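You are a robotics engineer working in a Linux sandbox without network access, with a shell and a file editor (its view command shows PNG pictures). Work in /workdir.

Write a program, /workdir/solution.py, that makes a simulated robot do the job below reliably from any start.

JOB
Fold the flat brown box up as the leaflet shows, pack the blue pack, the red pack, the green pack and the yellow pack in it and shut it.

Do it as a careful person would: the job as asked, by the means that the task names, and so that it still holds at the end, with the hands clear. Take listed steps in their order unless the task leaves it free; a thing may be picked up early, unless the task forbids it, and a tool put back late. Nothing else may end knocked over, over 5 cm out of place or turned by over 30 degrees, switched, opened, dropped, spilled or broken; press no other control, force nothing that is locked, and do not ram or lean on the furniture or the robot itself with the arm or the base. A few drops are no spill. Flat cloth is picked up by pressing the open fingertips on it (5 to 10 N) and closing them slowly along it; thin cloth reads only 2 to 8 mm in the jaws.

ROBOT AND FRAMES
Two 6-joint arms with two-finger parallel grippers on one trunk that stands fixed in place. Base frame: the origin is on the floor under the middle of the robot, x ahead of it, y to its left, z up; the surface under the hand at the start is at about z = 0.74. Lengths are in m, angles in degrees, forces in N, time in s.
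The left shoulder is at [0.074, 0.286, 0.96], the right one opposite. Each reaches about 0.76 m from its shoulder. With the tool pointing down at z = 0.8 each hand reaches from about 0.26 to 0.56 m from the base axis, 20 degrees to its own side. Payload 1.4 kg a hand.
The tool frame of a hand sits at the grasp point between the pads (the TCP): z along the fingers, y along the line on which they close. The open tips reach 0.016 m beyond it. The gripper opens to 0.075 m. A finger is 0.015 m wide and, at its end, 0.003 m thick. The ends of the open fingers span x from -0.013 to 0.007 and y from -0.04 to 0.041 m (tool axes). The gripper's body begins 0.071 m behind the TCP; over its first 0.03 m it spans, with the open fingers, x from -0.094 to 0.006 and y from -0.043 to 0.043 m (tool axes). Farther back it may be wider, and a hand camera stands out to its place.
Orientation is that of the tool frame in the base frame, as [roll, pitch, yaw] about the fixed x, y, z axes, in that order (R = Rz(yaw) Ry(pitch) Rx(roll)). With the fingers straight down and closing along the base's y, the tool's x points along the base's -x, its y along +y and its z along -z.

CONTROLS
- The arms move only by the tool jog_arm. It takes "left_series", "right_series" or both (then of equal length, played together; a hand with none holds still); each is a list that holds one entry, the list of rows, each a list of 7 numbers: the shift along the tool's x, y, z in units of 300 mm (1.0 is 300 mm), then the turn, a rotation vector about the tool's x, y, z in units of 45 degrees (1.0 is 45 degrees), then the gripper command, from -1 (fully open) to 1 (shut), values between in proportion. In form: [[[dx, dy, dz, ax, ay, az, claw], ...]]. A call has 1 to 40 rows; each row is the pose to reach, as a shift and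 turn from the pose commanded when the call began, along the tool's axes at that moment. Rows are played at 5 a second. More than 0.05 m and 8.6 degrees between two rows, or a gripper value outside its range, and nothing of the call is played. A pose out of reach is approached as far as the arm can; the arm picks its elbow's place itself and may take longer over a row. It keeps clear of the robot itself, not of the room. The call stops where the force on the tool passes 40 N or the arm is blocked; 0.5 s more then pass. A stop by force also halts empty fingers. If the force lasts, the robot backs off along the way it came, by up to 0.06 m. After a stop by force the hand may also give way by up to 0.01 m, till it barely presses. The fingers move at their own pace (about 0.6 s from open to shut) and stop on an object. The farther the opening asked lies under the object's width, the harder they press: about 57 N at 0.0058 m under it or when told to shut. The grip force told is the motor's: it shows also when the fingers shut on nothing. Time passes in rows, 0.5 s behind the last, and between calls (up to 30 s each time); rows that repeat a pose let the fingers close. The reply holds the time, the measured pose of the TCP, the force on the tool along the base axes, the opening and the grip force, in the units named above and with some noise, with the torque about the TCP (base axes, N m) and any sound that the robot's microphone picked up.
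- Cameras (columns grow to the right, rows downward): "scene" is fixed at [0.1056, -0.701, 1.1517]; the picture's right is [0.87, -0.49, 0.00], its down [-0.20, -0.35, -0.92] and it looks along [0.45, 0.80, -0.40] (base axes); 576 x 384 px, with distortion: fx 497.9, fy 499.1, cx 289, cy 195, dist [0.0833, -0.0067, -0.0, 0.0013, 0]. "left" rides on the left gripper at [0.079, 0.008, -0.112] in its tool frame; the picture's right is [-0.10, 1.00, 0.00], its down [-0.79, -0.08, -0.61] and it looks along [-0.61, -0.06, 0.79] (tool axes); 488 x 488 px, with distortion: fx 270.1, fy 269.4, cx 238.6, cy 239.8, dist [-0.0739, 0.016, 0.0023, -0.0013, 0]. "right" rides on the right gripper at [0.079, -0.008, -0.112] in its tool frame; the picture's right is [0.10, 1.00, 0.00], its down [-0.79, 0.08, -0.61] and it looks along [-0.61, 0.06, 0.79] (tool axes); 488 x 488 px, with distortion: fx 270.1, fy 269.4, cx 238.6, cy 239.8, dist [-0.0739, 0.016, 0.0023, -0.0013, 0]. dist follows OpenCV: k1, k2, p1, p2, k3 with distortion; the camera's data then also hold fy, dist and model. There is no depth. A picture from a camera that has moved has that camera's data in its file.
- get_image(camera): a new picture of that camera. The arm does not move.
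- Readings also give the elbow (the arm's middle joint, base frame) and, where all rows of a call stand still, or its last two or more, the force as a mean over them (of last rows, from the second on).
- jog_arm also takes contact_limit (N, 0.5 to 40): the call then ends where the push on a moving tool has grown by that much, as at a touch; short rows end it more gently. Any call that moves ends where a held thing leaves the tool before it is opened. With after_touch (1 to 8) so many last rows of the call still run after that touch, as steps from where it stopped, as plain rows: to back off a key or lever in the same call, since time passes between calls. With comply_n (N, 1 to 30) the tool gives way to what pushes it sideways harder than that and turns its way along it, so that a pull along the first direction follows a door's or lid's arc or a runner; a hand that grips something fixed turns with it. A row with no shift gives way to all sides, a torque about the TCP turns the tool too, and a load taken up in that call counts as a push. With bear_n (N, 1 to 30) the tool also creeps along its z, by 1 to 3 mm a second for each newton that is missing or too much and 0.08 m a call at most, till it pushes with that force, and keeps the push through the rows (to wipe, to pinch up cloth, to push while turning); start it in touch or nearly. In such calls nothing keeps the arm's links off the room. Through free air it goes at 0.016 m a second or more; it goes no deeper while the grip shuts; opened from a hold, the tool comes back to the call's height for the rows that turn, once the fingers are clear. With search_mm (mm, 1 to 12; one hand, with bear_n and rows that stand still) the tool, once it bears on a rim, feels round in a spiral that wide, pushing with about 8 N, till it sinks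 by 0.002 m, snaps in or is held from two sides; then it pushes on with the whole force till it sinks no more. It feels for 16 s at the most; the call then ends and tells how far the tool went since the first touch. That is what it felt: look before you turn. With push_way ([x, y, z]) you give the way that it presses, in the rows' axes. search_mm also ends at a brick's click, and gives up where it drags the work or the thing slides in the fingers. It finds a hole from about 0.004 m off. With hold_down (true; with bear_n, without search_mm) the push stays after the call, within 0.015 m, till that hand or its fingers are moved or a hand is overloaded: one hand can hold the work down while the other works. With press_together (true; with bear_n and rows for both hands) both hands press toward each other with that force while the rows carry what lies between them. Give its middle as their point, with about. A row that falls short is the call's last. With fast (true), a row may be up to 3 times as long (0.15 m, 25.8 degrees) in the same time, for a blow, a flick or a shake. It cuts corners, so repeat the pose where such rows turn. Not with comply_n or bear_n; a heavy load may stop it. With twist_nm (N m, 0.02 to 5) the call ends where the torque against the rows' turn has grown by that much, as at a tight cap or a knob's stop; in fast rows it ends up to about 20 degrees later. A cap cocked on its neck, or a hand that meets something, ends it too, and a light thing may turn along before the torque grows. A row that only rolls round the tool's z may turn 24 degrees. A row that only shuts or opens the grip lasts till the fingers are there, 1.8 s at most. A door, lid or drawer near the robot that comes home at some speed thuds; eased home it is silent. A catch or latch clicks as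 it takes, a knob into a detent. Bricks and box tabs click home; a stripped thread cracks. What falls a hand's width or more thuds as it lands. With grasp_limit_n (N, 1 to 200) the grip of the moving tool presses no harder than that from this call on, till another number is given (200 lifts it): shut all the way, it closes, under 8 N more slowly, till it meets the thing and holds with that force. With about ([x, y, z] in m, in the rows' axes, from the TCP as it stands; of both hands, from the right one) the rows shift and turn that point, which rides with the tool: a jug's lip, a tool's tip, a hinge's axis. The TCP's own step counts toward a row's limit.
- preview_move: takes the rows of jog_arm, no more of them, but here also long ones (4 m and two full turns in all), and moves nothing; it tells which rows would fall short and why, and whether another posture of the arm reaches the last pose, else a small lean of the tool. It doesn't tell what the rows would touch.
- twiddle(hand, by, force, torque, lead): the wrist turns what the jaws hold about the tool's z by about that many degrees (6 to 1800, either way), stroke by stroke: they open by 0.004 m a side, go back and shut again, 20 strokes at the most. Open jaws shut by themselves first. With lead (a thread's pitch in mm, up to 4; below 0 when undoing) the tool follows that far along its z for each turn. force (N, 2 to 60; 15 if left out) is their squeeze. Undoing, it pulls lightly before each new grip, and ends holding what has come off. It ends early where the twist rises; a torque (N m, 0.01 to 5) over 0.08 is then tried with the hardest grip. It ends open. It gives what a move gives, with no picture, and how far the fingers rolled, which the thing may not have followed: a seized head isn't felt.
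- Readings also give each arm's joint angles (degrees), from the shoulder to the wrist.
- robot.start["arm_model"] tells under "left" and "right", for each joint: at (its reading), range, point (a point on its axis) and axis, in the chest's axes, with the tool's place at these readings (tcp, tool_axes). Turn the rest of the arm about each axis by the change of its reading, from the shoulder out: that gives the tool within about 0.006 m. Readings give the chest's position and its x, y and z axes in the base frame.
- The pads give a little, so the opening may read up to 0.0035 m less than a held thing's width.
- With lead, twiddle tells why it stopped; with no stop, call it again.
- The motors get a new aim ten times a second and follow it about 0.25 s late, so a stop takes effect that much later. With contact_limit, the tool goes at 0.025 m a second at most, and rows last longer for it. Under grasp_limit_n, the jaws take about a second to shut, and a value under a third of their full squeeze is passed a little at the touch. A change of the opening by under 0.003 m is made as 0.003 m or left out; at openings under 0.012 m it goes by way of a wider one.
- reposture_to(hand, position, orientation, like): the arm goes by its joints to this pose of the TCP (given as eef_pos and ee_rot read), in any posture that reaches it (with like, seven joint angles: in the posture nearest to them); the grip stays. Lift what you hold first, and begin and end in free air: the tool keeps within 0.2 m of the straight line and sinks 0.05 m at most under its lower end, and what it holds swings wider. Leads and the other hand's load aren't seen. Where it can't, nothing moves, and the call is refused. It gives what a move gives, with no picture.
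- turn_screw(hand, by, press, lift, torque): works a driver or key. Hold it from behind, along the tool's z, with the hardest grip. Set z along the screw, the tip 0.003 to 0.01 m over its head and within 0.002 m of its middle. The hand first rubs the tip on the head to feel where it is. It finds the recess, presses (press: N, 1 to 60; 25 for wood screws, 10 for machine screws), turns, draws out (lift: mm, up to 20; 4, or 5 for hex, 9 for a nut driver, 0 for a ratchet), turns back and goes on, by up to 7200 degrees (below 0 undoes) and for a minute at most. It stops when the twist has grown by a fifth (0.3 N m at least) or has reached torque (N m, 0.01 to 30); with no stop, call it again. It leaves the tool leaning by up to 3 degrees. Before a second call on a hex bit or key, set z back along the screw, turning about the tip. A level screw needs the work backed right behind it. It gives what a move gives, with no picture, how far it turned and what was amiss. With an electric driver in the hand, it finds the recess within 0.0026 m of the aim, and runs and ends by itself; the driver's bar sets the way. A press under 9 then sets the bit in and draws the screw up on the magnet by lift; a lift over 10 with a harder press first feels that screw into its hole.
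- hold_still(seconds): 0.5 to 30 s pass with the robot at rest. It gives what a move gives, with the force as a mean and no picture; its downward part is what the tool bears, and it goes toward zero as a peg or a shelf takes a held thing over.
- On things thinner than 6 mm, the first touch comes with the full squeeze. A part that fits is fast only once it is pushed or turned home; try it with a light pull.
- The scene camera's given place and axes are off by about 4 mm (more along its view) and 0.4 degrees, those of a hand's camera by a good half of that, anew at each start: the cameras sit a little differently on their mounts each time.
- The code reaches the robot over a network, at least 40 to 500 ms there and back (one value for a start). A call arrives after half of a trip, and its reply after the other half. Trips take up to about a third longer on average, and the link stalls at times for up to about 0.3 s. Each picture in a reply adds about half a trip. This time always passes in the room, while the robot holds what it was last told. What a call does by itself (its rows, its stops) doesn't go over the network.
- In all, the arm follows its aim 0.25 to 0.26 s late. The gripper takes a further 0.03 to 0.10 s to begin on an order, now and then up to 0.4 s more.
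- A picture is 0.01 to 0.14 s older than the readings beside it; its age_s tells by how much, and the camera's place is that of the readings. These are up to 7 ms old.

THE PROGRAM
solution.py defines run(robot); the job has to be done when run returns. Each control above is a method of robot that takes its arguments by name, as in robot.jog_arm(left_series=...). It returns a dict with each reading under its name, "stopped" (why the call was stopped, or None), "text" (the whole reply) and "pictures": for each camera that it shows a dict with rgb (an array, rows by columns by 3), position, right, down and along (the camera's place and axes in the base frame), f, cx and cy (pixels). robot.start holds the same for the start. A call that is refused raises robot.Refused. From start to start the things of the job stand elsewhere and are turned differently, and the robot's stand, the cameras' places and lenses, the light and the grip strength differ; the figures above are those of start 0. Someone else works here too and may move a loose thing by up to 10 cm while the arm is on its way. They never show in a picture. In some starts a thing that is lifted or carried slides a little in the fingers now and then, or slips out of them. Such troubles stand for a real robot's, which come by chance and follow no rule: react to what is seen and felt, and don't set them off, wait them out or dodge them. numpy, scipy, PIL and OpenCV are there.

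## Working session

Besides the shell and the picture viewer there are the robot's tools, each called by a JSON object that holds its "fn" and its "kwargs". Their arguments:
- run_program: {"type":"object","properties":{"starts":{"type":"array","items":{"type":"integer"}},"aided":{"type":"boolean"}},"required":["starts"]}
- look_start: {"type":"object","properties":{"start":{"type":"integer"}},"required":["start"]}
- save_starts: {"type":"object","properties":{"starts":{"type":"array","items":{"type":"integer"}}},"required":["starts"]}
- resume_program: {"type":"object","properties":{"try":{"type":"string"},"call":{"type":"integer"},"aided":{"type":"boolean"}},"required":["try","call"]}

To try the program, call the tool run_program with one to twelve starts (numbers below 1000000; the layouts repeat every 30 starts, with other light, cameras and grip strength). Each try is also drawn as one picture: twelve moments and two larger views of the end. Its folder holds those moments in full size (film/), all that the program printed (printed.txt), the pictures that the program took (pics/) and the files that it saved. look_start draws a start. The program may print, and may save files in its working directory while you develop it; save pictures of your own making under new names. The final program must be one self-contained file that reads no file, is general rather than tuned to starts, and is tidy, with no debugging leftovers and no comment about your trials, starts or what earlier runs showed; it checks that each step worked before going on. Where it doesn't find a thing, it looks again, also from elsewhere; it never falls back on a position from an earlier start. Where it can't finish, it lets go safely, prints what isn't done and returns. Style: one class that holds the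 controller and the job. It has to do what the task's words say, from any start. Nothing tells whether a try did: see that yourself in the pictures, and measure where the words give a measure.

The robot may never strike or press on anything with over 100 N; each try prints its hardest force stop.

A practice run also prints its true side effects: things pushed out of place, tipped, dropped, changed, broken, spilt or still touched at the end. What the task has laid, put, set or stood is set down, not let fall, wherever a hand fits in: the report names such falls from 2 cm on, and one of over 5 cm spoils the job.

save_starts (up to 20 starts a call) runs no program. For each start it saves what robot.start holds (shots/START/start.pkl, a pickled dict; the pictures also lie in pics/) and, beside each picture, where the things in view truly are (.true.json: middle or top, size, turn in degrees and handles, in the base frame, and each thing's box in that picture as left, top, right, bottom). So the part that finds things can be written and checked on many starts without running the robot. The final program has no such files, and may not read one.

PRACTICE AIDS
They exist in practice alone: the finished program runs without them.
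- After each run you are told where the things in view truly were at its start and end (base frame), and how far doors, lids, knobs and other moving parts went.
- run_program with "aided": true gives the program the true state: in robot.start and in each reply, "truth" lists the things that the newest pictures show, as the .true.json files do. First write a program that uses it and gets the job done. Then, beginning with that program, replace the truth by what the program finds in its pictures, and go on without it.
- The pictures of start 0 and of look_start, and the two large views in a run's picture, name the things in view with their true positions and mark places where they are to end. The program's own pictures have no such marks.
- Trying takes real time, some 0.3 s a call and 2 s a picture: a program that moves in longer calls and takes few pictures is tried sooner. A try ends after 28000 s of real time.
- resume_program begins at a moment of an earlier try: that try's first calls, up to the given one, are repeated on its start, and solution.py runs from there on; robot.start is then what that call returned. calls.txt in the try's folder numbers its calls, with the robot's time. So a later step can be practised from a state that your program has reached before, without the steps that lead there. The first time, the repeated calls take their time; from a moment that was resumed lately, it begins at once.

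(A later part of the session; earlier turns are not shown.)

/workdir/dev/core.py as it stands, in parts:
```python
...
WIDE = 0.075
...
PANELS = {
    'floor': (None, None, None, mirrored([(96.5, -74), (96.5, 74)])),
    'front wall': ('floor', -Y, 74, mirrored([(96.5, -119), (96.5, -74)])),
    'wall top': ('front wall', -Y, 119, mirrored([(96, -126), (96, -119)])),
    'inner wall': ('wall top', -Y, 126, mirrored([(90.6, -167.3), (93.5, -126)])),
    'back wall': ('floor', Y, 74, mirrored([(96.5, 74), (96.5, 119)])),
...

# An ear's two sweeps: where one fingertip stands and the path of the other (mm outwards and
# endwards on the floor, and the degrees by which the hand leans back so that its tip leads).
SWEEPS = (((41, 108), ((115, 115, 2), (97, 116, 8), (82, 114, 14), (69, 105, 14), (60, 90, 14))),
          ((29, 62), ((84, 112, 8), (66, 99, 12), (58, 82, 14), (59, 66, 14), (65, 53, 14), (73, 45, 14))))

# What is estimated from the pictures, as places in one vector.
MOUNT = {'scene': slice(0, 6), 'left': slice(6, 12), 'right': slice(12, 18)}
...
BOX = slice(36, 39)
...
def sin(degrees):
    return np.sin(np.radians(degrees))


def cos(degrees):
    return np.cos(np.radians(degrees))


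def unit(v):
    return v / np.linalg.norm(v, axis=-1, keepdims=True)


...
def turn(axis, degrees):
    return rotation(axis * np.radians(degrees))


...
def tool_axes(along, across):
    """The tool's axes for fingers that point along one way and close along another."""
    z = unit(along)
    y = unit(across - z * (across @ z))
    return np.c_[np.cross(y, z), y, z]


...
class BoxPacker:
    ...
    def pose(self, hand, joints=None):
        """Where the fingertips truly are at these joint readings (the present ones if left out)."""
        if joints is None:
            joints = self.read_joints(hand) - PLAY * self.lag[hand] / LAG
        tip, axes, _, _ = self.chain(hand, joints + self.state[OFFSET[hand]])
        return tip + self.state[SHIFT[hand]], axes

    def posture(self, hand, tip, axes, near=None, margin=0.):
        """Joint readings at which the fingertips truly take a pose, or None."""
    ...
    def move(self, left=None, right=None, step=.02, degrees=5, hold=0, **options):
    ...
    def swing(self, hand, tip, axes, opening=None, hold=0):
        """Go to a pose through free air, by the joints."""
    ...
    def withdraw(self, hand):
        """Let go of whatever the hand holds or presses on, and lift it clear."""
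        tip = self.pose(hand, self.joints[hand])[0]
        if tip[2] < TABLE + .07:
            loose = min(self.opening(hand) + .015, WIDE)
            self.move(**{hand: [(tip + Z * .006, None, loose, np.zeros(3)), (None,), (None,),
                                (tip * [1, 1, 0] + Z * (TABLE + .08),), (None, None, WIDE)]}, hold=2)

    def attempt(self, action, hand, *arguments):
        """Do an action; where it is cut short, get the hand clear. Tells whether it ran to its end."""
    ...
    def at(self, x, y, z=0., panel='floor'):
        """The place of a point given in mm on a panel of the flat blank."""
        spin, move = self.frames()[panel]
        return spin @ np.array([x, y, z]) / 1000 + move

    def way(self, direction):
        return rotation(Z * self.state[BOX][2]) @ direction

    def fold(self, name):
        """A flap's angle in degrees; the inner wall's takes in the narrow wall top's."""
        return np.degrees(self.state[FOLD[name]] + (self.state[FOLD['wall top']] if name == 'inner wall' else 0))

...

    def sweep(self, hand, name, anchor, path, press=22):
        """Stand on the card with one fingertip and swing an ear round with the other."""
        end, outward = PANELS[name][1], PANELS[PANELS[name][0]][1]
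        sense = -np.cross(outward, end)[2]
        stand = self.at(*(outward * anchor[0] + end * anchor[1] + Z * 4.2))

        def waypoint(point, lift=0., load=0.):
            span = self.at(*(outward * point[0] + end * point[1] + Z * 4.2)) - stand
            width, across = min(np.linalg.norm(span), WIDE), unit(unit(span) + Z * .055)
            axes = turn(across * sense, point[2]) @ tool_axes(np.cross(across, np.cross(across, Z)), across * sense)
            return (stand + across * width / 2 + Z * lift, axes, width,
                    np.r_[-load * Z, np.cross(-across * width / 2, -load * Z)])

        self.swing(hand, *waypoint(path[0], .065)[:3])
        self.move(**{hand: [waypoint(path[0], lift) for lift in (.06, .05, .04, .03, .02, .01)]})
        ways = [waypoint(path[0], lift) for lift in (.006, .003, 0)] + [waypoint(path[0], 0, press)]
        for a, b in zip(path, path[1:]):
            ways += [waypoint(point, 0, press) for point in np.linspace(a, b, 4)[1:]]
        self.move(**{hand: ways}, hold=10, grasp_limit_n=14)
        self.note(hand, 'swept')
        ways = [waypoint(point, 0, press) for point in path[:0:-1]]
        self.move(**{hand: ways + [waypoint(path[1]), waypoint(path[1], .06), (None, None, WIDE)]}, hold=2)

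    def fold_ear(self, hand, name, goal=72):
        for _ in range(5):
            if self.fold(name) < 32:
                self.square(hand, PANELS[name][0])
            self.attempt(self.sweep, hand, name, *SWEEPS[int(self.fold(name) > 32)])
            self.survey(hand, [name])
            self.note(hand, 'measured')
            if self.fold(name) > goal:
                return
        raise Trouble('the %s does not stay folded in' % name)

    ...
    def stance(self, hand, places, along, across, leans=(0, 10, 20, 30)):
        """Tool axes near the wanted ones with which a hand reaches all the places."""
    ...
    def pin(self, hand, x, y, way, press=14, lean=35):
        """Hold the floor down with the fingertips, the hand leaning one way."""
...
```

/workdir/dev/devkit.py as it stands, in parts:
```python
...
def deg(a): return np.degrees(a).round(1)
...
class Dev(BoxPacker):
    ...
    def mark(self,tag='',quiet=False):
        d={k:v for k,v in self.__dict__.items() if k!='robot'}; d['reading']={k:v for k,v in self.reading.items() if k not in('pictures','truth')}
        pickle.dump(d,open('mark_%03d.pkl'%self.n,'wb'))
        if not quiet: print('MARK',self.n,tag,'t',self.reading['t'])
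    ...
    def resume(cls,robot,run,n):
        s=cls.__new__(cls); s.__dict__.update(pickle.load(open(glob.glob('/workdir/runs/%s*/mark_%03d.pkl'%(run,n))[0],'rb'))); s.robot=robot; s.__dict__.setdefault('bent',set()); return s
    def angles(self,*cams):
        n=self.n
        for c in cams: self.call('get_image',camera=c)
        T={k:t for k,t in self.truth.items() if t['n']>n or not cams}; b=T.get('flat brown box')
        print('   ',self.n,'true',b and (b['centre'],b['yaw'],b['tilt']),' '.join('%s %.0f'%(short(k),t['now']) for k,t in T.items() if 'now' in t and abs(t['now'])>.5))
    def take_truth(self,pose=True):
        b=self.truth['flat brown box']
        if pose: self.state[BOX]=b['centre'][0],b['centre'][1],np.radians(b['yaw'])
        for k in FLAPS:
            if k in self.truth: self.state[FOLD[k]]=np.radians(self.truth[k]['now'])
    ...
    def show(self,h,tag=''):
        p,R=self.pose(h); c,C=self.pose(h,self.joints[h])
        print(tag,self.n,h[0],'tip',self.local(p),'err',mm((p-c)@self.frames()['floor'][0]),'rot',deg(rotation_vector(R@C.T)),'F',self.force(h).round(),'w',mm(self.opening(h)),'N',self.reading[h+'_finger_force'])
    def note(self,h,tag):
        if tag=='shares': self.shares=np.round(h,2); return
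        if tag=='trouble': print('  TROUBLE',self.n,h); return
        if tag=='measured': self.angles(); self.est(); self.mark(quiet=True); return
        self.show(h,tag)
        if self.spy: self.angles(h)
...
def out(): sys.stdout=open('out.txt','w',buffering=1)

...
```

```bash
cd /workdir && cat > dev/t2.py <<'EOF'
from devkit import *
b=Dev.resume(None,'051_start14',350)
def lidway(b,wall,lid,s,tilt,off=0.,x=20,flip=1,lean=0):
    Yb=b.way(Y); d=cos(wall+lid)*Yb+sin(wall+lid)*Z; n=-sin(wall+lid)*Yb+cos(wall+lid)*Z
    p=b.at(x,74+45*cos(wall),1.5+45*sin(wall))+d*s/1000-n*(3+off)/1000
    across=cos(tilt)*Yb-sin(tilt)*Z
    axes=turn(across,lean)@tool_axes(-sin(tilt)*Yb-cos(tilt)*Z,flip*across)
    return p,axes
for yc in (.194,.27):
  b.state[BOX][1]=yc
  for flip in (1,-1):
    for lean in (0,-15,-30,15):
        r=[b.posture('left',*lidway(b,*a,flip=flip,lean=lean),margin=.05) for a in ((0,14,165,50,10),(0,14,165,40,10),(20,32,110,50),(40,42,100,35),(60,55,100,20),(90,90,100,15))]
        print(yc,flip,lean,[None if q is None else deg(q[3:]).round().tolist() for q in r])
print(deg(b.arm['left']['range']))
EOF
cd dev && python t2.py
```

```text
0.194 1 0 [None, None, None, [76.0, 58.0, -17.0], [65.0, 71.0, 1.0], [47.0, 76.0, 15.0]]
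0.194 1 -15 [None, [71.0, 51.0, -36.0], [70.0, 41.0, -28.0], [51.0, 53.0, -10.0], [42.0, 71.0, 6.0], [23.0, 80.0, 19.0]]
0.194 1 -30 [[58.0, 36.0, -33.0], [44.0, 42.0, -29.0], [40.0, 35.0, -16.0], [25.0, 51.0, -1.0], [19.0, 72.0, 11.0], [-2.0, 85.0, 23.0]]
0.194 1 15 [None, None, None, None, None, [72.0, 74.0, 10.0]]
0.194 -1 0 [None, None, None, None, None, None]
0.194 -1 -15 [None, None, None, None, None, None]
0.194 -1 -30 [None, None, None, None, None, None]
0.194 -1 15 [None, None, None, None, None, None]
0.27 1 0 [None, None, None, None, [70.0, 71.0, -10.0], [49.0, 76.0, 4.0]]
0.27 1 -15 [None, None, None, [64.0, 53.0, -22.0], [48.0, 68.0, -6.0], [25.0, 76.0, 8.0]]
0.27 1 -30 [None, [66.0, 43.0, -38.0], [62.0, 35.0, -30.0], [39.0, 47.0, -14.0], [25.0, 66.0, -2.0], [-1.0, 78.0, 12.0]]
0.27 1 15 [None, None, None, None, None, [73.0, 76.0, 1.0]]
0.27 -1 0 [None, None, None, None, None, None]
0.27 -1 -15 [None, None, None, None, None, None]
0.27 -1 -30 [None, None, None, None, None, None]
0.27 -1 15 [None, None, None, None, None, None]
[[-148.  173.]
 [ -88.  118.]
 [   2.  175.]
 [ -88.   88.]
 [   2.  178.]
 [-118.  118.]]
```

```bash
cd /workdir && cat > solution.py <<'EOF'
import sys; sys.path.insert(0,'/workdir/dev')
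from devkit import *
def lidway(b,wall,lid,s,tilt,radial=0.,push=0.,off=0.,width=.003,x=20):
    Yb=b.way(Y); d=cos(wall+lid)*Yb+sin(wall+lid)*Z; n=-sin(wall+lid)*Yb+cos(wall+lid)*Z
    p=b.at(x,74+45*cos(wall),1.5+45*sin(wall))+d*s/1000-n*(3+off)/1000
    across=cos(tilt)*Yb-sin(tilt)*Z
    axes=turn(across,-tilt*.6)@tool_axes(-sin(tilt)*Yb-cos(tilt)*Z,across)
    return p,axes,width,-radial*d+push*n
def run(robot):
    out(); b=Dev.resume(robot,'051_start14',350)
    W=lambda *a,**k: lidway(b,*a,**k)
    b.withdraw('right')
    b.move(right=(b.pose('right')[0]+Z*.03,))
    axes=b.stance('right',[b.at(-60,-73,50)],-cos(40)*Z+sin(40)*b.way(Y),(b.way(Y),-b.way(Y)))
    b.move(right=[(b.at(-60,-80,90),axes,.007),(b.at(-60,-80,52),),(b.at(-60,-72,48),),(b.at(-60,-72,46),None,None,-14*Z)],step=.008,hold=2,grasp_limit_n=40)
    b.note('right','pinned'); b.take_truth()
    b.move(left=[W(0,40,175,45),W(0,14,165,48,off=10),W(0,14,130,48,off=8)]); b.note('left','under')
    for a in ((5,25,120,48,0,1),(20,32,110,48,0,1),(40,42,100,35,0,1.5),(60,55,100,20,0,1.5),(72,65,100,15,0,2),(80,75,100,15,0,2),(85,82,100,15,0,2),(88,87,100,15,0,3),(90,90,100,15,0,6),(90,90,100,15,-2,12)):
        b.move(left=W(*a),step=.012,hold=1); b.show('left',str(a)); b.angles('scene','right'); b.mark(quiet=True)
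    b.move(left=(None,),hold=10)
    b.move(left=[(None,None,None,np.zeros(3)),W(90,90,100,15,off=10)],step=.004); b.angles('scene','right')
    b.move(left=W(90,90,100,15,off=70),step=.01,hold=5); b.angles('scene','right')
    b.mark('raised')
EOF
```

```text
(no output)
```

{"fn": "resume_program", "kwargs": {"try": "051_start14", "call": 350, "aided": true}}

```text
start 14: the program ran to its end; ended at 663 s after 43 calls; force stops 0; side effects: kit box front is still touched; picture: runs/053_start14/film.png
truly, at the start (base frame, m): flat brown box middle [0.405, 0.094, 0.741], turned -2.0 degrees; blue pack middle [0.277, -0.298, 0.755], turned -61.0 degrees; flat brown box inside top [0.405, 0.095, 0.743], turned -2.0 degrees; red pack middle [0.456, -0.223, 0.754], turned 81.0 degrees; green pack middle [0.317, -0.181, 0.75], turned 179.0 degrees; yellow pack middle [0.385, -0.183, 0.749], turned 22.0 degrees; flat brown box left side middle [0.285, 0.097, 0.741], turned to 0.0 degrees (shut 90.0, open 0.0); flat brown box left front ear middle [0.282, -0.002, 0.741], turned to -0.0 degrees (shut 90.0, open 0.0); flat brown box left back ear middle [0.289, 0.194, 0.741], turned to 0.0 degrees (shut 90.0, open 0.0); flat brown box front wall middle [0.402, -0.003, 0.741], turned to -0.0 degrees (shut 90.0, open 0.0); flat brown box wall top middle [0.401, -0.029, 0.741], turned to -0.0 degrees (shut 90.0, open 0.0); flat brown box inner wall middle [0.4, -0.054, 0.741], turned to 0.0 degrees (shut 90.0, open 0.0); flat brown box back wall middle [0.408, 0.19, 0.741], turned to -0.0 degrees (shut 90.0, open 0.0); flat brown box left lid wing middle [0.302, 0.288, 0.741], turned to 0.0 degrees (shut 90.0, open 0.0); flat brown box right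 side middle [0.524, 0.09, 0.741], turned to 0.0 degrees (shut 90.0, open 0.0); flat brown box right front ear middle [0.52, -0.009, 0.741], turned to -0.0 degrees (shut 90.0, open 0.0)
truly, at the end (base frame, m): flat brown box middle [0.41, 0.191, 0.741], turned -3.0 degrees; blue pack middle [0.277, -0.298, 0.755], turned -61.0 degrees; flat brown box inside top [0.41, 0.193, 0.743], turned -3.0 degrees; red pack middle [0.456, -0.223, 0.754], turned 81.0 degrees; green pack middle [0.317, -0.181, 0.75], turned 179.0 degrees; yellow pack middle [0.385, -0.183, 0.749], turned 22.0 degrees; flat brown box wall top middle [0.406, 0.12, 0.787], turned to 78.1 degrees (shut 90.0, open 0.0); flat brown box front wall middle [0.406, 0.117, 0.764], turned to 89.8 degrees (shut 90.0, open 0.0); flat brown box inner wall middle [0.406, 0.124, 0.766], turned to 100.8 degrees (shut 90.0, open 0.0); flat brown box left side middle [0.313, 0.195, 0.764], turned to 88.4 degrees (shut 90.0, open 0.0); flat brown box lid flap middle [0.413, 0.275, 0.889], turned to 100.7 degrees (shut 90.0, open 0.0); flat brown box right front ear middle [0.475, 0.117, 0.765], turned to 90.2 degrees (shut 90.0, open 0.0); flat brown box right side middle [0.507, 0.186, 0.764], turned to 88.4 degrees (shut 90.0, open 0.0); flat brown box lid middle [0.415, 0.3, 0.826], turned to 75.6 degrees (shut 90.0, open 0.0); flat brown box right lid wing middle [0.503, 0.279, 0.827], turned to 98.6 degrees (shut 90.0, open 0.0); flat brown box right back ear middle [0.485, 0.252, 0.765], turned to 103.1 degrees (shut 90.0, open 0.0)
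truly, parts that move: flat brown box left side turns from 90 (shut) to 0 (open) degrees: 0 at the start, 0 to 89.3 on the way, 88.4 at the end; flat brown box left front ear turns from 90 (shut) to 0 (open) degrees: -0 at the start, -0 to 90.2 on the way, 90.2 at the end; flat brown box left back ear turns from 90 (shut) to 0 (open) degrees: 0 at the start, 0 to 103.1 on the way, 103.1 at the end; flat brown box front wall turns from 90 (shut) to 0 (open) degrees: -0 at the start, -0 to 90.5 on the way, 89.8 at the end; flat brown box wall top turns from 90 (shut) to 0 (open) degrees: -0 at the start, -0 to 90.1 on the way, 78.1 at the end; flat brown box inner wall turns from 90 (shut) to 0 (open) degrees: 0 at the start, 0 to 100.8 on the way, 100.8 at the end; flat brown box back wall turns from 90 (shut) to 0 (open) degrees: -0 at the start, -0.4 to 39.8 on the way, 39.8 at the end; flat brown box left lid wing turns from 90 (shut) to 0 (open) degrees: 0 at the start, 0 to 128.2 on the way, 122.6 at the end
```

```bash
cd /workdir && ./o
```

```text
#### /workdir/runs/053_start14
pinned 353 r tip [-60.  -75.3  43.9] err [ 0.  -3.3 -2.1] rot [-1.   0.3 -0.3] F [-2. -4. 16.] w 5.3 N 0.1
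    354 true ([0.409, 0.19, 0.741], -2.0, 0) LF 101 LLW 100 LID 15 LBE 74 RLW 99 IW 89 WT 90 LFE 90 FW 90 LS 89
under 355 l tip [ 10.7 241.1  14.8] err [0. 0. 0.] rot [0. 0. 0.] F [0. 1. 0.] w 6.1 N 0.1
    356 true ([0.409, 0.191, 0.741], -2.0, 0) LF 101 LLW 100 LID 17 RLW 99 IW 89 WT 90 FW 90 LS 89 RFE 90
(5, 25, 120, 48, 0, 1) 357 l tip [ 18.9 224.5  58.8] err [-1.1  0.2 -4. ] rot [-0.4  0.3  0.2] F [ 1.  2. -0.] w 2.5 N 0.0
    359 true ([0.409, 0.191, 0.741], -2.0, 0) LF 101 LLW 100 LID 30 BW 4 RLW 99 IW 89 WT 90 FW 90 LS 89 RFE 90
(20, 32, 110, 48, 0, 1) 360 l tip [ 18.6 185.7  98.9] err [-1.4 -0.7 -2.9] rot [-0.3  0.   0.3] F [-0.  3. -1.] w 2.5 N 0.0
    362 true ([0.409, 0.191, 0.742], -2.0, 0) LF 101 LLW 100 LID 46 BW 10 RLW 99 IW 89 WT 90 FW 90 LS 89 RFE 90
(40, 42, 100, 35, 0, 1.5) 363 l tip [ 19.3 123.7 127.2] err [-0.7 -1.7 -1.9] rot [-0.8 -0.1 -0.1] F [ 1.  2. -1.] w 2.5 N 0.1
    365 true ([0.409, 0.191, 0.744], -2.0, 2) LF 101 LLW 100 LID 76 BW 12 RLW 99 IW 89 WT 90 FW 90 LS 89 RFE 90
(60, 55, 100, 20, 0, 1.5) 366 l tip [ 18.6  62.6 133.4] err [-1.4  5.6  1. ] rot [ 1.  -0.1  0.3] F [-3.  3.  2.] w 2.5 N 0.2
    368 true ([0.409, 0.191, 0.746], -2.0, 3) LF 101 LLW 100 LID 90 BW 25 RLW 99 IW 89 WT 90 FW 90 LS 89 RFE 90
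(72, 65, 100, 15, 0, 2) 369 l tip [ 17.4  20.7 113.5] err [-2.6  3.9 -1.2] rot [ 0.6 -0.2  0.1] F [-2.  1.  1.] w 2.5 N 0.1
    371 true ([0.409, 0.191, 0.746], -3.0, 3) LF 101 LLW 112 LID 100 BW 36 RLW 112 IW 89 WT 90 FW 90 LS 89 RBE 151
(80, 75, 100, 15, 0, 2) 372 l tip [15.8 -2.3 87.2] err [-4.2  5.3 -3.6] rot [1.2 0.9 0.3] F [-1.  2.  2.] w 2.5 N 0.1
    374 true ([0.409, 0.191, 0.742], -3.0, 0) LF 101 LLW 112 LID 117 BW 36 RLW 112 IW 89 WT 90 FW 89 LS 89 RFE 90 RS 89 RBE 164
(85, 82, 100, 15, 0, 2) 375 l tip [ 15.3 -11.2  69.1] err [-4.7  7.6 -2.6] rot [1.4 1.  0.3] F [0. 1. 3.] w 2.5 N 0.1
    377 true ([0.409, 0.191, 0.741], -3.0, 0) LF 101 LLW 109 LID 125 BW 37 IW 89 WT 90 FW 90 LS 89 RFE 90 RS 89
(88, 87, 100, 15, 0, 3) 378 l tip [ 14.9 -13.6  64.3] err [-5.1 10.2  6.2] rot [1.5 1.1 0.3] F [-1.  4.  9.] w 2.5 N 0.0
    380 true ([0.409, 0.191, 0.741], -3.0, 0) LF 101 LLW 116 LID 126 BW 38 IW 89 WT 90 FW 90 LS 89 RFE 90 RS 89
(90, 90, 100, 15, 0, 6) 381 l tip [ 15.  -13.7  62. ] err [-5.  12.3 12.5] rot [1.6 1.1 0.4] F [-2.  4. 17.] w 2.5 N 0.0
    383 true ([0.409, 0.191, 0.741], -3.0, 0) LF 101 LLW 119 LID 126 BW 39 IW 91 WT 88 FW 90 LS 89 RFE 90 RS 89
(90, 90, 100, 15, -2, 12) 384 l tip [ 14.4 -15.1  59.9] err [-5.6 10.9 10.4] rot [1.5 1.1 0.6] F [-2.  5. 22.] w 2.5 N 0.0
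    386 true ([0.409, 0.191, 0.741], -3.0, 0) LF 101 LLW 121 LID 126 BW 40 IW 97 WT 82 LFE 90 FW 90 LS 88 RFE 90 RS 88
    390 true ([0.41, 0.191, 0.741], -3.0, 0) LF 101 LLW 123 LID 125 IW 101 WT 78 LFE 90 FW 90 LS 88 RFE 90 RS 88
    393 true ([0.41, 0.191, 0.741], -3.0, 0) LF 101 LID 76 LBE 103 RLW 99 IW 101 WT 78 LFE 90 FW 90 LS 88 RFE 90 RS 88
MARK 393 raised t 663.2
```

```bash
cd /workdir && cat > dev/lidx.py <<'EOF'
from devkit import *
def lidpt(b,wall,lid,x,s,depth):
    Yb=b.way(Y); d=cos(wall+lid)*Yb+sin(wall+lid)*Z; n=-sin(wall+lid)*Yb+cos(wall+lid)*Z
    return b.at(x,74+45*cos(wall),1.5+45*sin(wall))+d*s/1000+n*depth/1000,d,n
def lidway(b,wall,lid,s,tilt,radial=0.,push=0.,off=0.,width=.003,x=20):
    p,d,n=lidpt(b,wall,lid,x,s,-3-off); Yb=b.way(Y)
    across=cos(tilt)*Yb-sin(tilt)*Z
    axes=turn(across,-tilt*.4)@tool_axes(-sin(tilt)*Yb-cos(tilt)*Z,across)
    return p,axes,width,-radial*d+push*n
def hook(b,x=-60):
    axes=b.stance('right',[b.at(x,-73,50)],-cos(40)*Z+sin(40)*b.way(Y),(b.way(Y),-b.way(Y)))
    b.move(right=[(b.at(x,-80,90),axes,.007),(b.at(x,-80,52),),(b.at(x,-72,48),),(b.at(x,-72,46),None,None,-14*Z)],step=.008,hold=2,grasp_limit_n=40)
def raise_wall(b,top=80):
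    def way(wall,push=0,opening=None,lift=0):
        p,d,n=lidpt(b,wall,0,88,48,13+lift)
        lean=max(0,wall-55)-10*max(0,1-wall/55)
        return p,turn(b.way(X),lean)@tool_axes(-Z,b.way(X)),opening,push*n
    print('camera side',way(0)[1][:,0])
    b.swing('left',*way(0,0,.05,60)[:3])
    b.pin('right',-45,15,b.way(-Y),16,28); b.note('right','pinned')
    b.move(left=way(0),step=.012); b.move(left=(None,None,0),hold=9,grasp_limit_n=10); b.note('left','grip')
    for a in range(20,top+1,20):
        b.move(left=[way(a-10,2.5),way(a,2.5)],step=.008); b.show('left',str(a)); b.angles('scene')
    b.move(left=[way(top-20,1.5),way(top-40,0)],step=.01); b.move(left=(None,None,.04),hold=3)
    b.move(left=(b.pose('left')[0]+Z*.11,)); b.angles('scene','left')
EOF
cat > solution.py <<'EOF'
import sys; sys.path.insert(0,'/workdir/dev')
from lidx import *
def run(robot):
    out(); b=Dev.resume(robot,'050_start14',318)
    W=lambda *a,**k: lidway(b,*a,**k)
    raise_wall(b); b.mark('raised')
    b.move(right=[(None,None,None,np.zeros(3)),(b.at(-45,-15,75),)])
    hook(b); b.note('right','hooked'); b.take_truth(); b.mark('hooked')
    b.swing('left',*W(70,0,200,30,off=60)[:3])
    b.move(left=[W(40,0,170,45,off=25),W(40,0,40,50,off=10)]); b.note('left','under')
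    for a in ((55,0,35,45,0,2),(75,2,35,35,0,3),(90,10,35,25,0,4),(90,30,35,20,-1.5,5),(90,50,35,20,-2,5),(90,65,35,20,-3,6),(90,75,35,20,-3,6),(90,83,35,20,-3,6),(90,90,35,20,-4,9),(90,90,35,20,-5,14)):
        b.move(left=W(*a),step=.008,hold=1); b.show('left',str(a)); b.angles('scene','right'); b.mark(quiet=True)
    b.move(left=(None,),hold=10)
    b.move(left=[(None,None,None,np.zeros(3)),W(90,90,35,20,off=10)],step=.004); b.angles('scene','right')
    b.move(left=W(90,90,35,20,off=70),step=.01,hold=5); b.angles('scene','right')
    b.mark('shut')
EOF
```

```text
(no output)
```

{"fn": "resume_program", "kwargs": {"try": "050_start14", "call": 318, "aided": true}}

```text
start 14: the program ran to its end; ended at 654 s after 63 calls; force stops 0; side effects: kit box roll is still touched; picture: runs/054_start14/film.png
truly, at the start (base frame, m): flat brown box middle [0.405, 0.094, 0.741], turned -2.0 degrees; blue pack middle [0.277, -0.298, 0.755], turned -61.0 degrees; flat brown box inside top [0.405, 0.095, 0.743], turned -2.0 degrees; red pack middle [0.456, -0.223, 0.754], turned 81.0 degrees; green pack middle [0.317, -0.181, 0.75], turned 179.0 degrees; yellow pack middle [0.385, -0.183, 0.749], turned 22.0 degrees; flat brown box left side middle [0.285, 0.097, 0.741], turned to 0.0 degrees (shut 90.0, open 0.0); flat brown box left front ear middle [0.282, -0.002, 0.741], turned to -0.0 degrees (shut 90.0, open 0.0); flat brown box left back ear middle [0.289, 0.194, 0.741], turned to 0.0 degrees (shut 90.0, open 0.0); flat brown box front wall middle [0.402, -0.003, 0.741], turned to -0.0 degrees (shut 90.0, open 0.0); flat brown box wall top middle [0.401, -0.029, 0.741], turned to -0.0 degrees (shut 90.0, open 0.0); flat brown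 box inner wall middle [0.4, -0.054, 0.741], turned to 0.0 degrees (shut 90.0, open 0.0); flat brown box back wall middle [0.408, 0.19, 0.741], turned to -0.0 degrees (shut 90.0, open 0.0); flat brown box left lid wing middle [0.302, 0.288, 0.741], turned to 0.0 degrees (shut 90.0, open 0.0); flat brown box right side middle [0.524, 0.09, 0.741], turned to 0.0 degrees (shut 90.0, open 0.0); flat brown box right front ear middle [0.52, -0.009, 0.741], turned to -0.0 degrees (shut 90.0, open 0.0)
truly, at the end (base frame, m): flat brown box middle [0.414, 0.191, 0.741], turned -3.0 degrees; blue pack middle [0.277, -0.298, 0.755], turned -61.0 degrees; flat brown box inside top [0.414, 0.192, 0.743], turned -3.0 degrees; red pack middle [0.456, -0.223, 0.754], turned 81.0 degrees; green pack middle [0.317, -0.181, 0.75], turned 179.0 degrees; yellow pack middle [0.385, -0.183, 0.749], turned 22.0 degrees; flat brown box wall top middle [0.41, 0.121, 0.787], turned to 75.8 degrees (shut 90.0, open 0.0); flat brown box front wall middle [0.41, 0.117, 0.764], turned to 90.6 degrees (shut 90.0, open 0.0); flat brown box inner wall middle [0.41, 0.124, 0.766], turned to 103.0 degrees (shut 90.0, open 0.0); flat brown box left side middle [0.317, 0.196, 0.764], turned to 88.6 degrees (shut 90.0, open 0.0); flat brown box right back ear middle [0.49, 0.262, 0.765], turned to 79.2 degrees (shut 90.0, open 0.0); flat brown box back wall middle [0.419, 0.287, 0.746], turned to 11.8 degrees (shut 90.0, open 0.0); flat brown box left back ear middle [0.346, 0.269, 0.765], turned to 81.4 degrees (shut 90.0, open 0.0); flat brown box right side middle [0.511, 0.185, 0.764], turned to 88.6 degrees (shut 90.0, open 0.0); flat brown box lid middle [0.424, 0.37, 0.783], turned to 16.1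 degrees (shut 90.0, open 0.0); flat brown box right lid wing middle [0.515, 0.359, 0.799], turned to 91.4 degrees (shut 90.0, open 0.0)
truly, parts that move: flat brown box left side turns from 90 (shut) to 0 (open) degrees: 0 at the start, 0 to 89.1 on the way, 88.6 at the end; flat brown box left front ear turns from 90 (shut) to 0 (open) degrees: -0 at the start, -0 to 90.6 on the way, 90.6 at the end; flat brown box left back ear turns from 90 (shut) to 0 (open) degrees: 0 at the start, 0 to 81.5 on the way, 81.4 at the end; flat brown box front wall turns from 90 (shut) to 0 (open) degrees: -0 at the start, -0 to 90.6 on the way, 90.6 at the end; flat brown box wall top turns from 90 (shut) to 0 (open) degrees: -0 at the start, -0 to 86.1 on the way, 75.8 at the end; flat brown box inner wall turns from 90 (shut) to 0 (open) degrees: 0 at the start, 0 to 103 on the way, 103 at the end; flat brown box back wall turns from 90 (shut) to 0 (open) degrees: -0 at the start, -0 to 29.2 on the way, 11.8 at the end; flat brown box left lid wing turns from 90 (shut) to 0 (open) degrees: 0 at the start, 0 to 100.3 on the way, 100.3 at the end
```

```bash
cd /workdir && ./o
```

```text
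#### /workdir/runs/054_start14
camera side [ 0.0122  0.9847 -0.1736]
pin camera side [-0.9956  0.0123 -0.0926]
pinned 321 r tip [-47.1   8.9   0.5] err [-2.1 -6.1 -2.5] rot [0.2 1.  0.4] F [-2. -2. 21.] w 3.0 N 0.0
    322 true ([0.412, 0.194, 0.741], -1.0, 0) LF 101 LBE 74 RLW 99 IW 93 WT 86 LFE 90 FW 89 LS 89 RBE 79
grip 324 l tip [ 90.4 166.9  10.8] err [0. 0. 0.] rot [0. 0. 0.] F [0. 0. 0.] w 2.5 N 34.0
    325 true ([0.411, 0.194, 0.741], -1.0, 0) LF 101 LBE 74 RLW 91 IW 93 WT 86 LFE 90 FW 89 LS 89 RBE 79
20 326 l tip [ 90.6 158.8  33.7] err [  2.6   1.9 -11.8] rot [ 0.1 -0.1 -0.1] F [ 0.  1. -6.] w 2.9 N 13.4
    327 true ([0.411, 0.194, 0.742], -1.0, 0) LF 101 LBE 74 BW 14 RLW 91 IW 93 WT 86 LFE 90 FW 89 LS 89 RBE 79
40 328 l tip [ 88.9 148.1  55.4] err [  0.9  11.2 -15.9] rot [1.4 0.1 0.7] F [ 2.  3. -7.] w 2.9 N 13.1
    329 true ([0.411, 0.194, 0.747], -1.0, 3) LF 101 LID 12 LBE 75 BW 17 RLW 88 IW 93 WT 86 LFE 90 FW 89 LS 89 RBE 79
60 330 l tip [ 97.2 119.8  76.8] err [  9.2  10.6 -11.8] rot [ 0.8 -1.6  0.4] F [ 0.  6. -7.] w 2.9 N 13.1
    331 true ([0.415, 0.188, 0.752], -4.0, 6) LF 101 LID 27 LBE 77 BW 21 RLW 85 IW 100 WT 79 LFE 90 FW 90 LS 88 RBE 79
80 332 l tip [104.2  87.8  83. ] err [ 16.2  10.5 -12.4] rot [-0.5 -3.1  0.1] F [ 2.  7. -7.] w 2.7 N 13.0
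    333 true ([0.418, 0.183, 0.751], -7.0, 6) LID 45 LBE 80 BW 27 RLW 84 IW 103 WT 76 LFE 90 FW 90 LS 88 RS 88 RBE 80
    338 true ([0.413, 0.192, 0.741], -2.0, 0) LF 101 LBE 82 BW 16 RLW 91 IW 103 WT 76 LFE 90 FW 90 LS 88 RFE 90 RS 88 RBE 79
MARK 338 raised t 618.3
hooked 340 r tip [-58.2 -80.   40. ] err [ 1.8 -8.  -6. ] rot [-1.7  0.1 -0.5] F [-2. -4. 15.] w 6.8 N 2.8
    341 true ([0.412, 0.192, 0.741], -2.0, 0) LF 101 LID 15 LBE 81 RLW 91 IW 103 WT 76 FW 90 LS 88 RFE 91 RBE 79
MARK 341 hooked t 626.1
under 343 l tip [ 11.7 145.5  42. ] err [0. 0. 0.] rot [0. 0. 0.] F [ 1.  2. -1.] w 4.0 N 0.1
    344 true ([0.414, 0.19, 0.741], -3.0, 0) LF 113 LLW 100 LID 10 BW 6 RLW 91 IW 103 WT 76 FW 91 LS 88 RBE 79
(55, 0, 35, 45, 0, 2) 345 l tip [ 17.4 113.4  68.8] err [-2.6 -8.9  3.5] rot [-2.5  0.8 -0.1] F [1. 1. 0.] w 4.0 N 0.0
    347 true ([0.414, 0.19, 0.741], -3.0, 0) LF 102 LLW 100 LID 16 BW 12 RLW 91 IW 103 WT 76 FW 91 LS 88 RBE 79
(75, 2, 35, 35, 0, 3) 348 l tip [15.  80.8 82.2] err [ -5.  -15.7   3.8] rot [-3.6  1.2 -0.5] F [1. 1. 0.] w 4.0 N 0.0
    350 true ([0.414, 0.19, 0.741], -3.0, 0) LLW 100 LID 16 LBE 81 BW 12 RLW 91 IW 103 WT 76 FW 91 LS 88 RBE 79
(90, 10, 35, 25, 0, 4) 351 l tip [14.1 51.7 82.5] err [ -5.9 -19.2   1. ] rot [-3.9  1.5 -0.9] F [ 0.  1. -1.] w 4.0 N 0.1
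    353 true ([0.414, 0.19, 0.741], -3.0, 0) LID 16 LBE 81 BW 12 RLW 91 IW 103 WT 76 FW 91 LS 88 RS 88 RBE 79
(90, 30, 35, 20, -1.5, 5) 354 l tip [16.2 36.  81.5] err [ -3.8 -23.1   3.2] rot [-4.9  1.2 -0.8] F [-2. -0. -1.] w 4.0 N 0.1
    356 true ([0.414, 0.19, 0.741], -3.0, 0) LID 16 LBE 81 BW 12 RLW 91 IW 103 WT 76 FW 91 LS 88 RS 88 RBE 79
(90, 50, 35, 20, -2, 5) 357 l tip [14.2 29.5 69.7] err [ -5.8 -19.7  -1.6] rot [-3.7  1.6 -0.9] F [ 0. -0.  0.] w 4.0 N 0.0
    359 true ([0.414, 0.19, 0.741], -3.0, 0) LID 16 LBE 81 BW 12 RLW 91 IW 103 WT 76 FW 91 LS 88 RS 88 RBE 79
(90, 65, 35, 20, -3, 6) 360 l tip [10.9 22.7 60. ] err [ -9.1 -20.9  -4. ] rot [-3.7  2.1 -1. ] F [-0. -0.  1.] w 4.0 N 0.0
    362 true ([0.414, 0.19, 0.741], -3.0, 0) LID 16 LBE 81 BW 12 RLW 91 IW 103 WT 76 FW 91 LS 88 RS 88 RBE 79
(90, 75, 35, 20, -3, 6) 363 l tip [ 9.  25.3 50.5] err [-11.  -15.7  -7.9] rot [-2.7  2.3 -0.7] F [1. 0. 1.] w 4.0 N 0.0
    365 true ([0.414, 0.19, 0.741], -3.0, 0) LID 16 LBE 81 BW 12 RLW 91 IW 103 WT 76 FW 91 LS 88 RS 88 RBE 79
(90, 83, 35, 20, -3, 6) 366 l tip [ 7.9 27.9 42.8] err [-12.1 -11.7 -10.9] rot [-1.7  2.6 -0.5] F [0. 0. 1.] w 4.0 N 0.2
    368 true ([0.414, 0.19, 0.741], -3.0, 0) LID 16 LBE 81 BW 12 RLW 91 IW 103 WT 76 FW 91 LS 88 RS 88 RBE 79
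(90, 90, 35, 20, -4, 9) 369 l tip [ 2.5 29.9 31.4] err [-17.5  -9.1 -18.1] rot [-0.5  3.6 -0.5] F [-0.  0.  0.] w 4.0 N 0.0
    371 true ([0.414, 0.19, 0.741], -3.0, 0) LLW 100 LID 16 LBE 81 BW 12 IW 103 WT 76 FW 91 LS 89 RS 88 RBE 79
(90, 90, 35, 20, -5, 14) 372 l tip [-5.4 29.5 20.2] err [-25.4  -9.5 -29.3] rot [ 0.4  5.  -0.9] F [-1.  0.  1.] w 4.0 N 0.1
    374 true ([0.414, 0.191, 0.741], -3.0, 0) LLW 100 LID 16 LBE 81 BW 12 IW 103 WT 76 FW 91 LS 89 RS 89 RBE 79
    378 true ([0.414, 0.191, 0.741], -3.0, 0) LID 16 LBE 81 BW 12 RLW 91 IW 103 WT 76 FW 91 LS 89 RS 89 RBE 79
    381 true ([0.414, 0.191, 0.741], -3.0, 0) LID 16 LBE 81 BW 12 RLW 91 IW 103 WT 76 FW 91 LS 89 RS 89 RBE 79
MARK 381 shut t 654.0
```

```bash
cd /workdir && cat > dev/t2.py <<'EOF'
from devkit import *
b=Dev.resume(None,'050_start14',318)
def ways(self,name,anchor,path):
        end, outward = PANELS[name][1], PANELS[PANELS[name][0]][1]
        sense = -np.cross(outward, end)[2]
        stand = self.at(*(outward * anchor[0] + end * anchor[1] + Z * 4.2))
        def waypoint(point, lift=0., load=0.):
            span = self.at(*(outward * point[0] + end * point[1] + Z * 4.2)) - stand
            width, across = min(np.linalg.norm(span), WIDE), unit(unit(span) + Z * .055)
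            axes = turn(across * sense, point[2]) @ tool_axes(np.cross(across, np.cross(across, Z)), across * sense)
            return (stand + across * width / 2 + Z * lift, axes)
        return [waypoint(path[0],.065)]+[waypoint(p) for p in path]
S=list(SWEEPS)+[((29,62),((58,96,12),(58,82,14),(59,66,14),(65,53,14),(73,45,14),(84,40,14)))]
for xc in (.39,.43):
  for yc in (.19,.26,.34):
    b.state[BOX]=xc,yc,0
    for name in ('left back ear','right back ear'):
        o=[]
        for s in S:
            r=[b.posture('left',*w,margin=.03) for w in ways(b,name,*s)]
            o.append(' '.join('--' if q is None else '%.0f'%np.degrees(q[5]) for q in r))
        print(xc,yc,name,' | '.join(o))
EOF
cd dev && python t2.py; grep -h -A3 swept ../runs/040*/out.txt | head -60
```

```text
0.39 0.19 left back ear 77 77 71 68 82 -- | 47 47 45 54 78 100 109 | 41 41 54 78 100 109 110
0.39 0.19 right back ear 91 91 91 89 74 41 | -- -- -- -- 95 74 68 | -- -- -- 95 74 68 67
0.39 0.26 left back ear 64 64 59 56 70 108 | 36 36 34 43 66 86 94 | 31 31 43 66 86 94 94
0.39 0.26 right back ear 82 82 81 78 65 32 | -- -- -- 111 84 64 58 | -- -- 111 84 64 58 58
0.39 0.34 left back ear 51 51 47 46 59 94 | 24 24 22 31 54 73 79 | 19 19 31 54 73 79 80
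0.39 0.34 right back ear 72 72 71 69 55 23 | 109 109 110 99 72 53 47 | 115 115 99 72 53 47 47
0.43 0.19 left back ear 79 79 73 70 84 -- | 48 48 45 54 79 101 110 | 42 42 54 79 101 110 111
0.43 0.19 right back ear 92 92 92 90 76 42 | -- -- -- -- 95 74 68 | -- -- -- 95 74 68 68
0.43 0.26 left back ear 67 67 62 59 73 112 | 37 37 35 44 68 89 96 | 32 32 44 68 89 96 97
0.43 0.26 right back ear 83 83 83 81 67 34 | -- -- -- 113 85 65 59 | -- -- 113 85 65 59 59
0.43 0.34 left back ear 55 55 51 49 62 99 | 26 26 25 34 57 76 83 | 22 22 34 57 76 83 84
0.43 0.34 right back ear 74 74 74 71 58 25 | 111 111 113 102 75 55 49 | -- -- 102 75 55 49 49
swept 161 l tip [  44.9 -102.7   -0.4] err [-5.6 -3.7 -5.4] rot [-0.9  1.1  0.2] F [-3.  1. 21.] w 26.4 N 0.2
    162 true ([0.398, 0.266, 0.742], -1.0, 0) LBE 81 LFE 82 LS 71 RFE 74 RS 82 RBE 79
    165 true ([0.397, 0.267, 0.742], -1.0, 0) LBE 81 LFE 82 LS 71 RFE 39 RS 78 RBE 79
    est [0.96 0.99] [0.3965 0.2655] -0.7 LS 68 LFE 84 LBE 81 RS 79 RFE 41 RBE 77
swept 168 l tip [ 44.3 -55.4   0.5] err [-6.7 -1.9 -5. ] rot [-0.2  1.2 -0.2] F [-2.  1. 22.] w 47.5 N 0.0
    169 true ([0.398, 0.266, 0.742], -1.0, 0) LBE 81 LFE 82 LS 71 RFE 139 RS 73 RBE 79
    172 true ([0.398, 0.266, 0.742], -1.0, 0) LBE 81 LFE 82 LS 71 RFE 77 RS 72 RBE 79
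    est [0.82 0.9 ] [0.3977 0.2651] -0.7 LS 65 LFE 83 LBE 81 RS 75 RFE 81 RBE 78
```

```bash
cd /workdir && python - <<'EOF'
s=open('dev/core.py').read()
old=s[s.index("# An ear's two sweeps"):s.index("# What is estimated from")]
new='''# An ear's sweeps: where one fingertip may stand and the path of the other (mm outwards and
# endwards on the floor, and the degrees by which the hand leans back so that its tip leads).
FIRST_SWEEP = ((41, 108),), ((115, 115, 2), (97, 116, 8), (82, 114, 14), (69, 105, 14), (60, 90, 14))
SECOND_SWEEP = ((29, 62), (26, 74), (26, 86)), (
    (84, 112, 8), (66, 99, 12), (58, 82, 14), (59, 66, 14), (65, 53, 14), (73, 45, 14), (84, 41, 14))

'''
s=s.replace(old,new)
old=s[s.index("    def sweep(self"):s.index("        self.swing(hand, *waypoint(path[0], .065)[:3])")]
new='''    def sweep(self, hand, name, anchors, path, press=22):
        """Stand on the card with one fingertip and swing an ear round with the other."""
        end, outward = PANELS[name][1], PANELS[PANELS[name][0]][1]
        sense = -np.cross(outward, end)[2]

        def waypoint(point, lift=0., load=0.):
            span = self.at(*(outward * point[0] + end * point[1] + Z * 4.2)) - stand
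            width, across = min(np.linalg.norm(span), WIDE), unit(unit(span) + Z * .055)
            axes = turn(across * sense, point[2]) @ tool_axes(np.cross(across, np.cross(across, Z)), across * sense)
            return (stand + across * width / 2 + Z * lift, axes, width,
                    np.r_[-load * Z, np.cross(-across * width / 2, -load * Z)])

        for anchor in anchors:
            stand = self.at(*(outward * anchor[0] + end * anchor[1] + Z * 4.2))
            if all(self.posture(hand, *waypoint(point)[:2], margin=.05) is not None for point in path):
                break
'''
s=s.replace(old,new)
s=s.replace("self.attempt(self.sweep, hand, name, *SWEEPS[int(self.fold(name) > 32)])",
"""anchors, path = SECOND_SWEEP if self.fold(name) > 32 else FIRST_SWEEP
            self.attempt(self.sweep, hand, name, anchors, path[int(self.fold(name) > 65):None if goal > 80 else 6])""")
open('dev/core.py','w').write(s)
EOF
cat > solution.py <<'EOF'
import sys; sys.path.insert(0,'/workdir/dev')
from lidx import *
def run(robot):
    out(); b=Dev.resume(robot,'050_start14',318)
    W=lambda *a,**k: lidway(b,*a,**k)
    for e in ('left back ear','right back ear'):
        try: b.fold_ear('left',e,86)
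        except Trouble as t: print(t)
    b.mark('ears')
    raise_wall(b); b.mark('raised')
EOF
```

```text
(no output)
```

{"fn": "resume_program", "kwargs": {"try": "050_start14", "call": 318, "aided": true}}

```text
start 14: the program ran to its end; ended at 660 s after 34 calls; force stops 0; side effects: kit box is still touched; picture: runs/055_start14/film.png
truly, at the start (base frame, m): flat brown box middle [0.405, 0.094, 0.741], turned -2.0 degrees; blue pack middle [0.277, -0.298, 0.755], turned -61.0 degrees; flat brown box inside top [0.405, 0.095, 0.743], turned -2.0 degrees; red pack middle [0.456, -0.223, 0.754], turned 81.0 degrees; green pack middle [0.317, -0.181, 0.75], turned 179.0 degrees; yellow pack middle [0.385, -0.183, 0.749], turned 22.0 degrees; flat brown box left side middle [0.285, 0.097, 0.741], turned to 0.0 degrees (shut 90.0, open 0.0); flat brown box left front ear middle [0.282, -0.002, 0.741], turned to -0.0 degrees (shut 90.0, open 0.0); flat brown box left back ear middle [0.289, 0.194, 0.741], turned to 0.0 degrees (shut 90.0, open 0.0); flat brown box front wall middle [0.402, -0.003, 0.741], turned to -0.0 degrees (shut 90.0, open 0.0); flat brown box wall top middle [0.401, -0.029, 0.741], turned to -0.0 degrees (shut 90.0, open 0.0); flat brown box inner wall middle [0.4, -0.054, 0.741], turned to 0.0 degrees (shut 90.0, open 0.0); flat brown box back wall middle [0.408, 0.19, 0.741], turned to -0.0 degrees (shut 90.0, open 0.0); flat brown box left lid wing middle [0.302, 0.288, 0.741], turned to 0.0 degrees (shut 90.0, open 0.0); flat brown box right side middle [0.524, 0.09, 0.741], turned to 0.0 degrees (shut 90.0, open 0.0); flat brown box right front ear middle [0.52, -0.009, 0.741], turned to -0.0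 degrees (shut 90.0, open 0.0)
truly, at the end (base frame, m): flat brown box middle [0.411, 0.195, 0.741], turned 1.0 degrees; blue pack middle [0.277, -0.298, 0.755], turned -61.0 degrees; flat brown box inside top [0.411, 0.196, 0.743], turned 1.0 degrees; red pack middle [0.456, -0.223, 0.754], turned 81.0 degrees; green pack middle [0.317, -0.181, 0.75], turned 179.0 degrees; yellow pack middle [0.385, -0.183, 0.749], turned 22.0 degrees; flat brown box left side middle [0.314, 0.193, 0.764], turned to 88.9 degrees (shut 90.0, open 0.0); flat brown box left front ear middle [0.344, 0.123, 0.765], turned to 89.6 degrees (shut 90.0, open 0.0); flat brown box left back ear middle [0.338, 0.264, 0.764], turned to 89.8 degrees (shut 90.0, open 0.0); flat brown box inner wall middle [0.412, 0.127, 0.765], turned to 93.1 degrees (shut 90.0, open 0.0); flat brown box front wall middle [0.412, 0.12, 0.764], turned to 89.3 degrees (shut 90.0, open 0.0); flat brown box wall top middle [0.412, 0.123, 0.787], turned to 86.0 degrees (shut 90.0, open 0.0); flat brown box back wall middle [0.41, 0.289, 0.752], turned to 28.7 degrees (shut 90.0, open 0.0); flat brown box right lid wing middle [0.5, 0.364, 0.813], turned to 91.4 degrees (shut 90.0, open 0.0); flat brown box right front ear middle [0.48, 0.125, 0.765], turned to 89.6 degrees (shut 90.0, open 0.0); flat brown box right back ear middle [0.481, 0.267, 0.764], turned to 88.1 degrees (shut 90.0, open 0.0)
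truly, parts that move: flat brown box left side turns from 90 (shut) to 0 (open) degrees: 0 at the start, 0 to 89.1 on the way, 88.9 at the end; flat brown box left front ear turns from 90 (shut) to 0 (open) degrees: -0 at the start, -0 to 89.6 on the way, 89.6 at the end; flat brown box left back ear turns from 90 (shut) to 0 (open) degrees: 0 at the start, 0 to 155.9 on the way, 89.8 at the end; flat brown box front wall turns from 90 (shut) to 0 (open) degrees: -0 at the start, -0 to 89.4 on the way, 89.3 at the end; flat brown box wall top turns from 90 (shut) to 0 (open) degrees: -0 at the start, -0 to 86.1 on the way, 86 at the end; flat brown box inner wall turns from 90 (shut) to 0 (open) degrees: 0 at the start, 0 to 93.1 on the way, 93.1 at the end; flat brown box back wall turns from 90 (shut) to 0 (open) degrees: -0 at the start, -0 to 78.9 on the way, 28.7 at the end; flat brown box left lid wing turns from 90 (shut) to 0 (open) degrees: 0 at the start, 0 to 100.3 on the way, 100.3 at the end
```

```bash
cd /workdir && ./o
```

```text
#### /workdir/runs/055_start14
swept 321 l tip [-58.5  54.6   1.2] err [-2.   3.1 -4.7] rot [ 1.1 -0.1  0.4] F [ 5.  2. 16.] w 57.2 N 0.1
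    322 true ([0.409, 0.196, 0.741], 1.0, 0) LLW 100 LBE 156 IW 93 WT 86 FW 89 LS 89 RS 89 RBE 79
    325 true ([0.408, 0.196, 0.741], 2.0, 0) LF 101 LLW 100 LBE 90 RLW 99 IW 93 WT 86 LFE 90 FW 89 LS 89 RFE 90 RS 89 RBE 79
    est [0.74 0.94] [0.4059 0.1957] 1.8 FW 90 WT 90 IW 180 LF 103 LS 89 LFE 90 LBE 90 LLW 104 RS 89 RFE 90 RBE 78 RLW 99
swept 328 l tip [36.4 70.3 -0.5] err [-18.6   6.8  -6.7] rot [ 0.5  3.4 -1.8] F [-7.  1. 21.] w 71.2 N 0.1
    329 true ([0.409, 0.196, 0.741], 1.0, 0) LBE 90 RLW 98 IW 93 WT 86 FW 89 LS 89 RS 89 RBE 153
    332 true ([0.411, 0.194, 0.742], 1.0, 0) LF 101 LLW 100 LBE 90 RLW 98 IW 93 WT 86 LFE 90 FW 89 LS 89 RFE 90 RS 89 RBE 88
    est [0.85 0.94] [0.4099 0.1937] 0.8 FW 90 WT 90 IW 180 LF 103 LS 89 LFE 90 LBE 90 LLW 101 RS 89 RFE 90 RBE 88 RLW 99
MARK 332 ears t 629.3
camera side [-0.0131  0.9847 -0.1736]
pin camera side [-0.9953 -0.0133 -0.0963]
pinned 335 r tip [-46.1   8.7   0.4] err [-1.1 -6.3 -2.6] rot [-0.7  0.3  0.2] F [-1. -3. 19.] w 2.7 N 0.0
    336 true ([0.411, 0.194, 0.741], 1.0, 0) LBE 90 RLW 98 IW 93 WT 86 LFE 90 FW 89 LS 89 RBE 88
grip 338 l tip [ 89.9 168.   10.9] err [0. 0. 0.] rot [0. 0. 0.] F [0. 0. 0.] w 3.0 N 14.0
    339 true ([0.411, 0.195, 0.741], 1.0, 0) LF 101 LBE 90 RLW 91 IW 93 WT 86 LFE 90 FW 89 LS 89 RBE 88
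20 340 l tip [ 91.  157.9  37.4] err [ 3.   0.9 -8.1] rot [-0.1 -0.5  0.1] F [ 0.  2. -4.] w 2.9 N 10.3
    341 true ([0.411, 0.195, 0.742], 1.0, 0) LF 101 LBE 90 BW 17 RLW 91 IW 93 WT 86 LFE 90 FW 89 LS 89 RBE 88
40 342 l tip [ 91.6 137.5  62. ] err [ 3.6  0.6 -9.2] rot [-0.1 -0.3 -0.1] F [ 0.  1. -5.] w 2.9 N 10.8
    343 true ([0.411, 0.195, 0.742], 1.0, 0) LF 101 LID 1 LBE 90 BW 36 RLW 91 IW 93 WT 86 LFE 90 FW 89 LS 89 RBE 88
60 344 l tip [ 90.9 108.2  81.1] err [ 2.9 -1.  -7.5] rot [-0.8 -0.6 -0.6] F [-2.  3. -5.] w 2.9 N 10.3
    345 true ([0.411, 0.195, 0.742], 1.0, 0) LF 101 LBE 90 BW 57 RLW 91 IW 93 WT 86 LFE 90 FW 89 LS 89 RBE 88
80 346 l tip [91.8 75.1 87. ] err [ 3.8 -2.2 -8.4] rot [-1.9 -0.6 -0.5] F [-0.  4. -5.] w 2.7 N 9.7
    347 true ([0.411, 0.194, 0.742], 1.0, 0) LBE 90 BW 79 RLW 91 IW 93 WT 86 LFE 90 FW 89 LS 89 RS 89 RBE 89
    352 true ([0.411, 0.195, 0.741], 1.0, 0) LF 101 LBE 90 BW 29 RLW 91 IW 93 WT 86 LFE 90 FW 89 LS 89 RFE 90 RS 89 RBE 88
MARK 352 raised t 659.8
```

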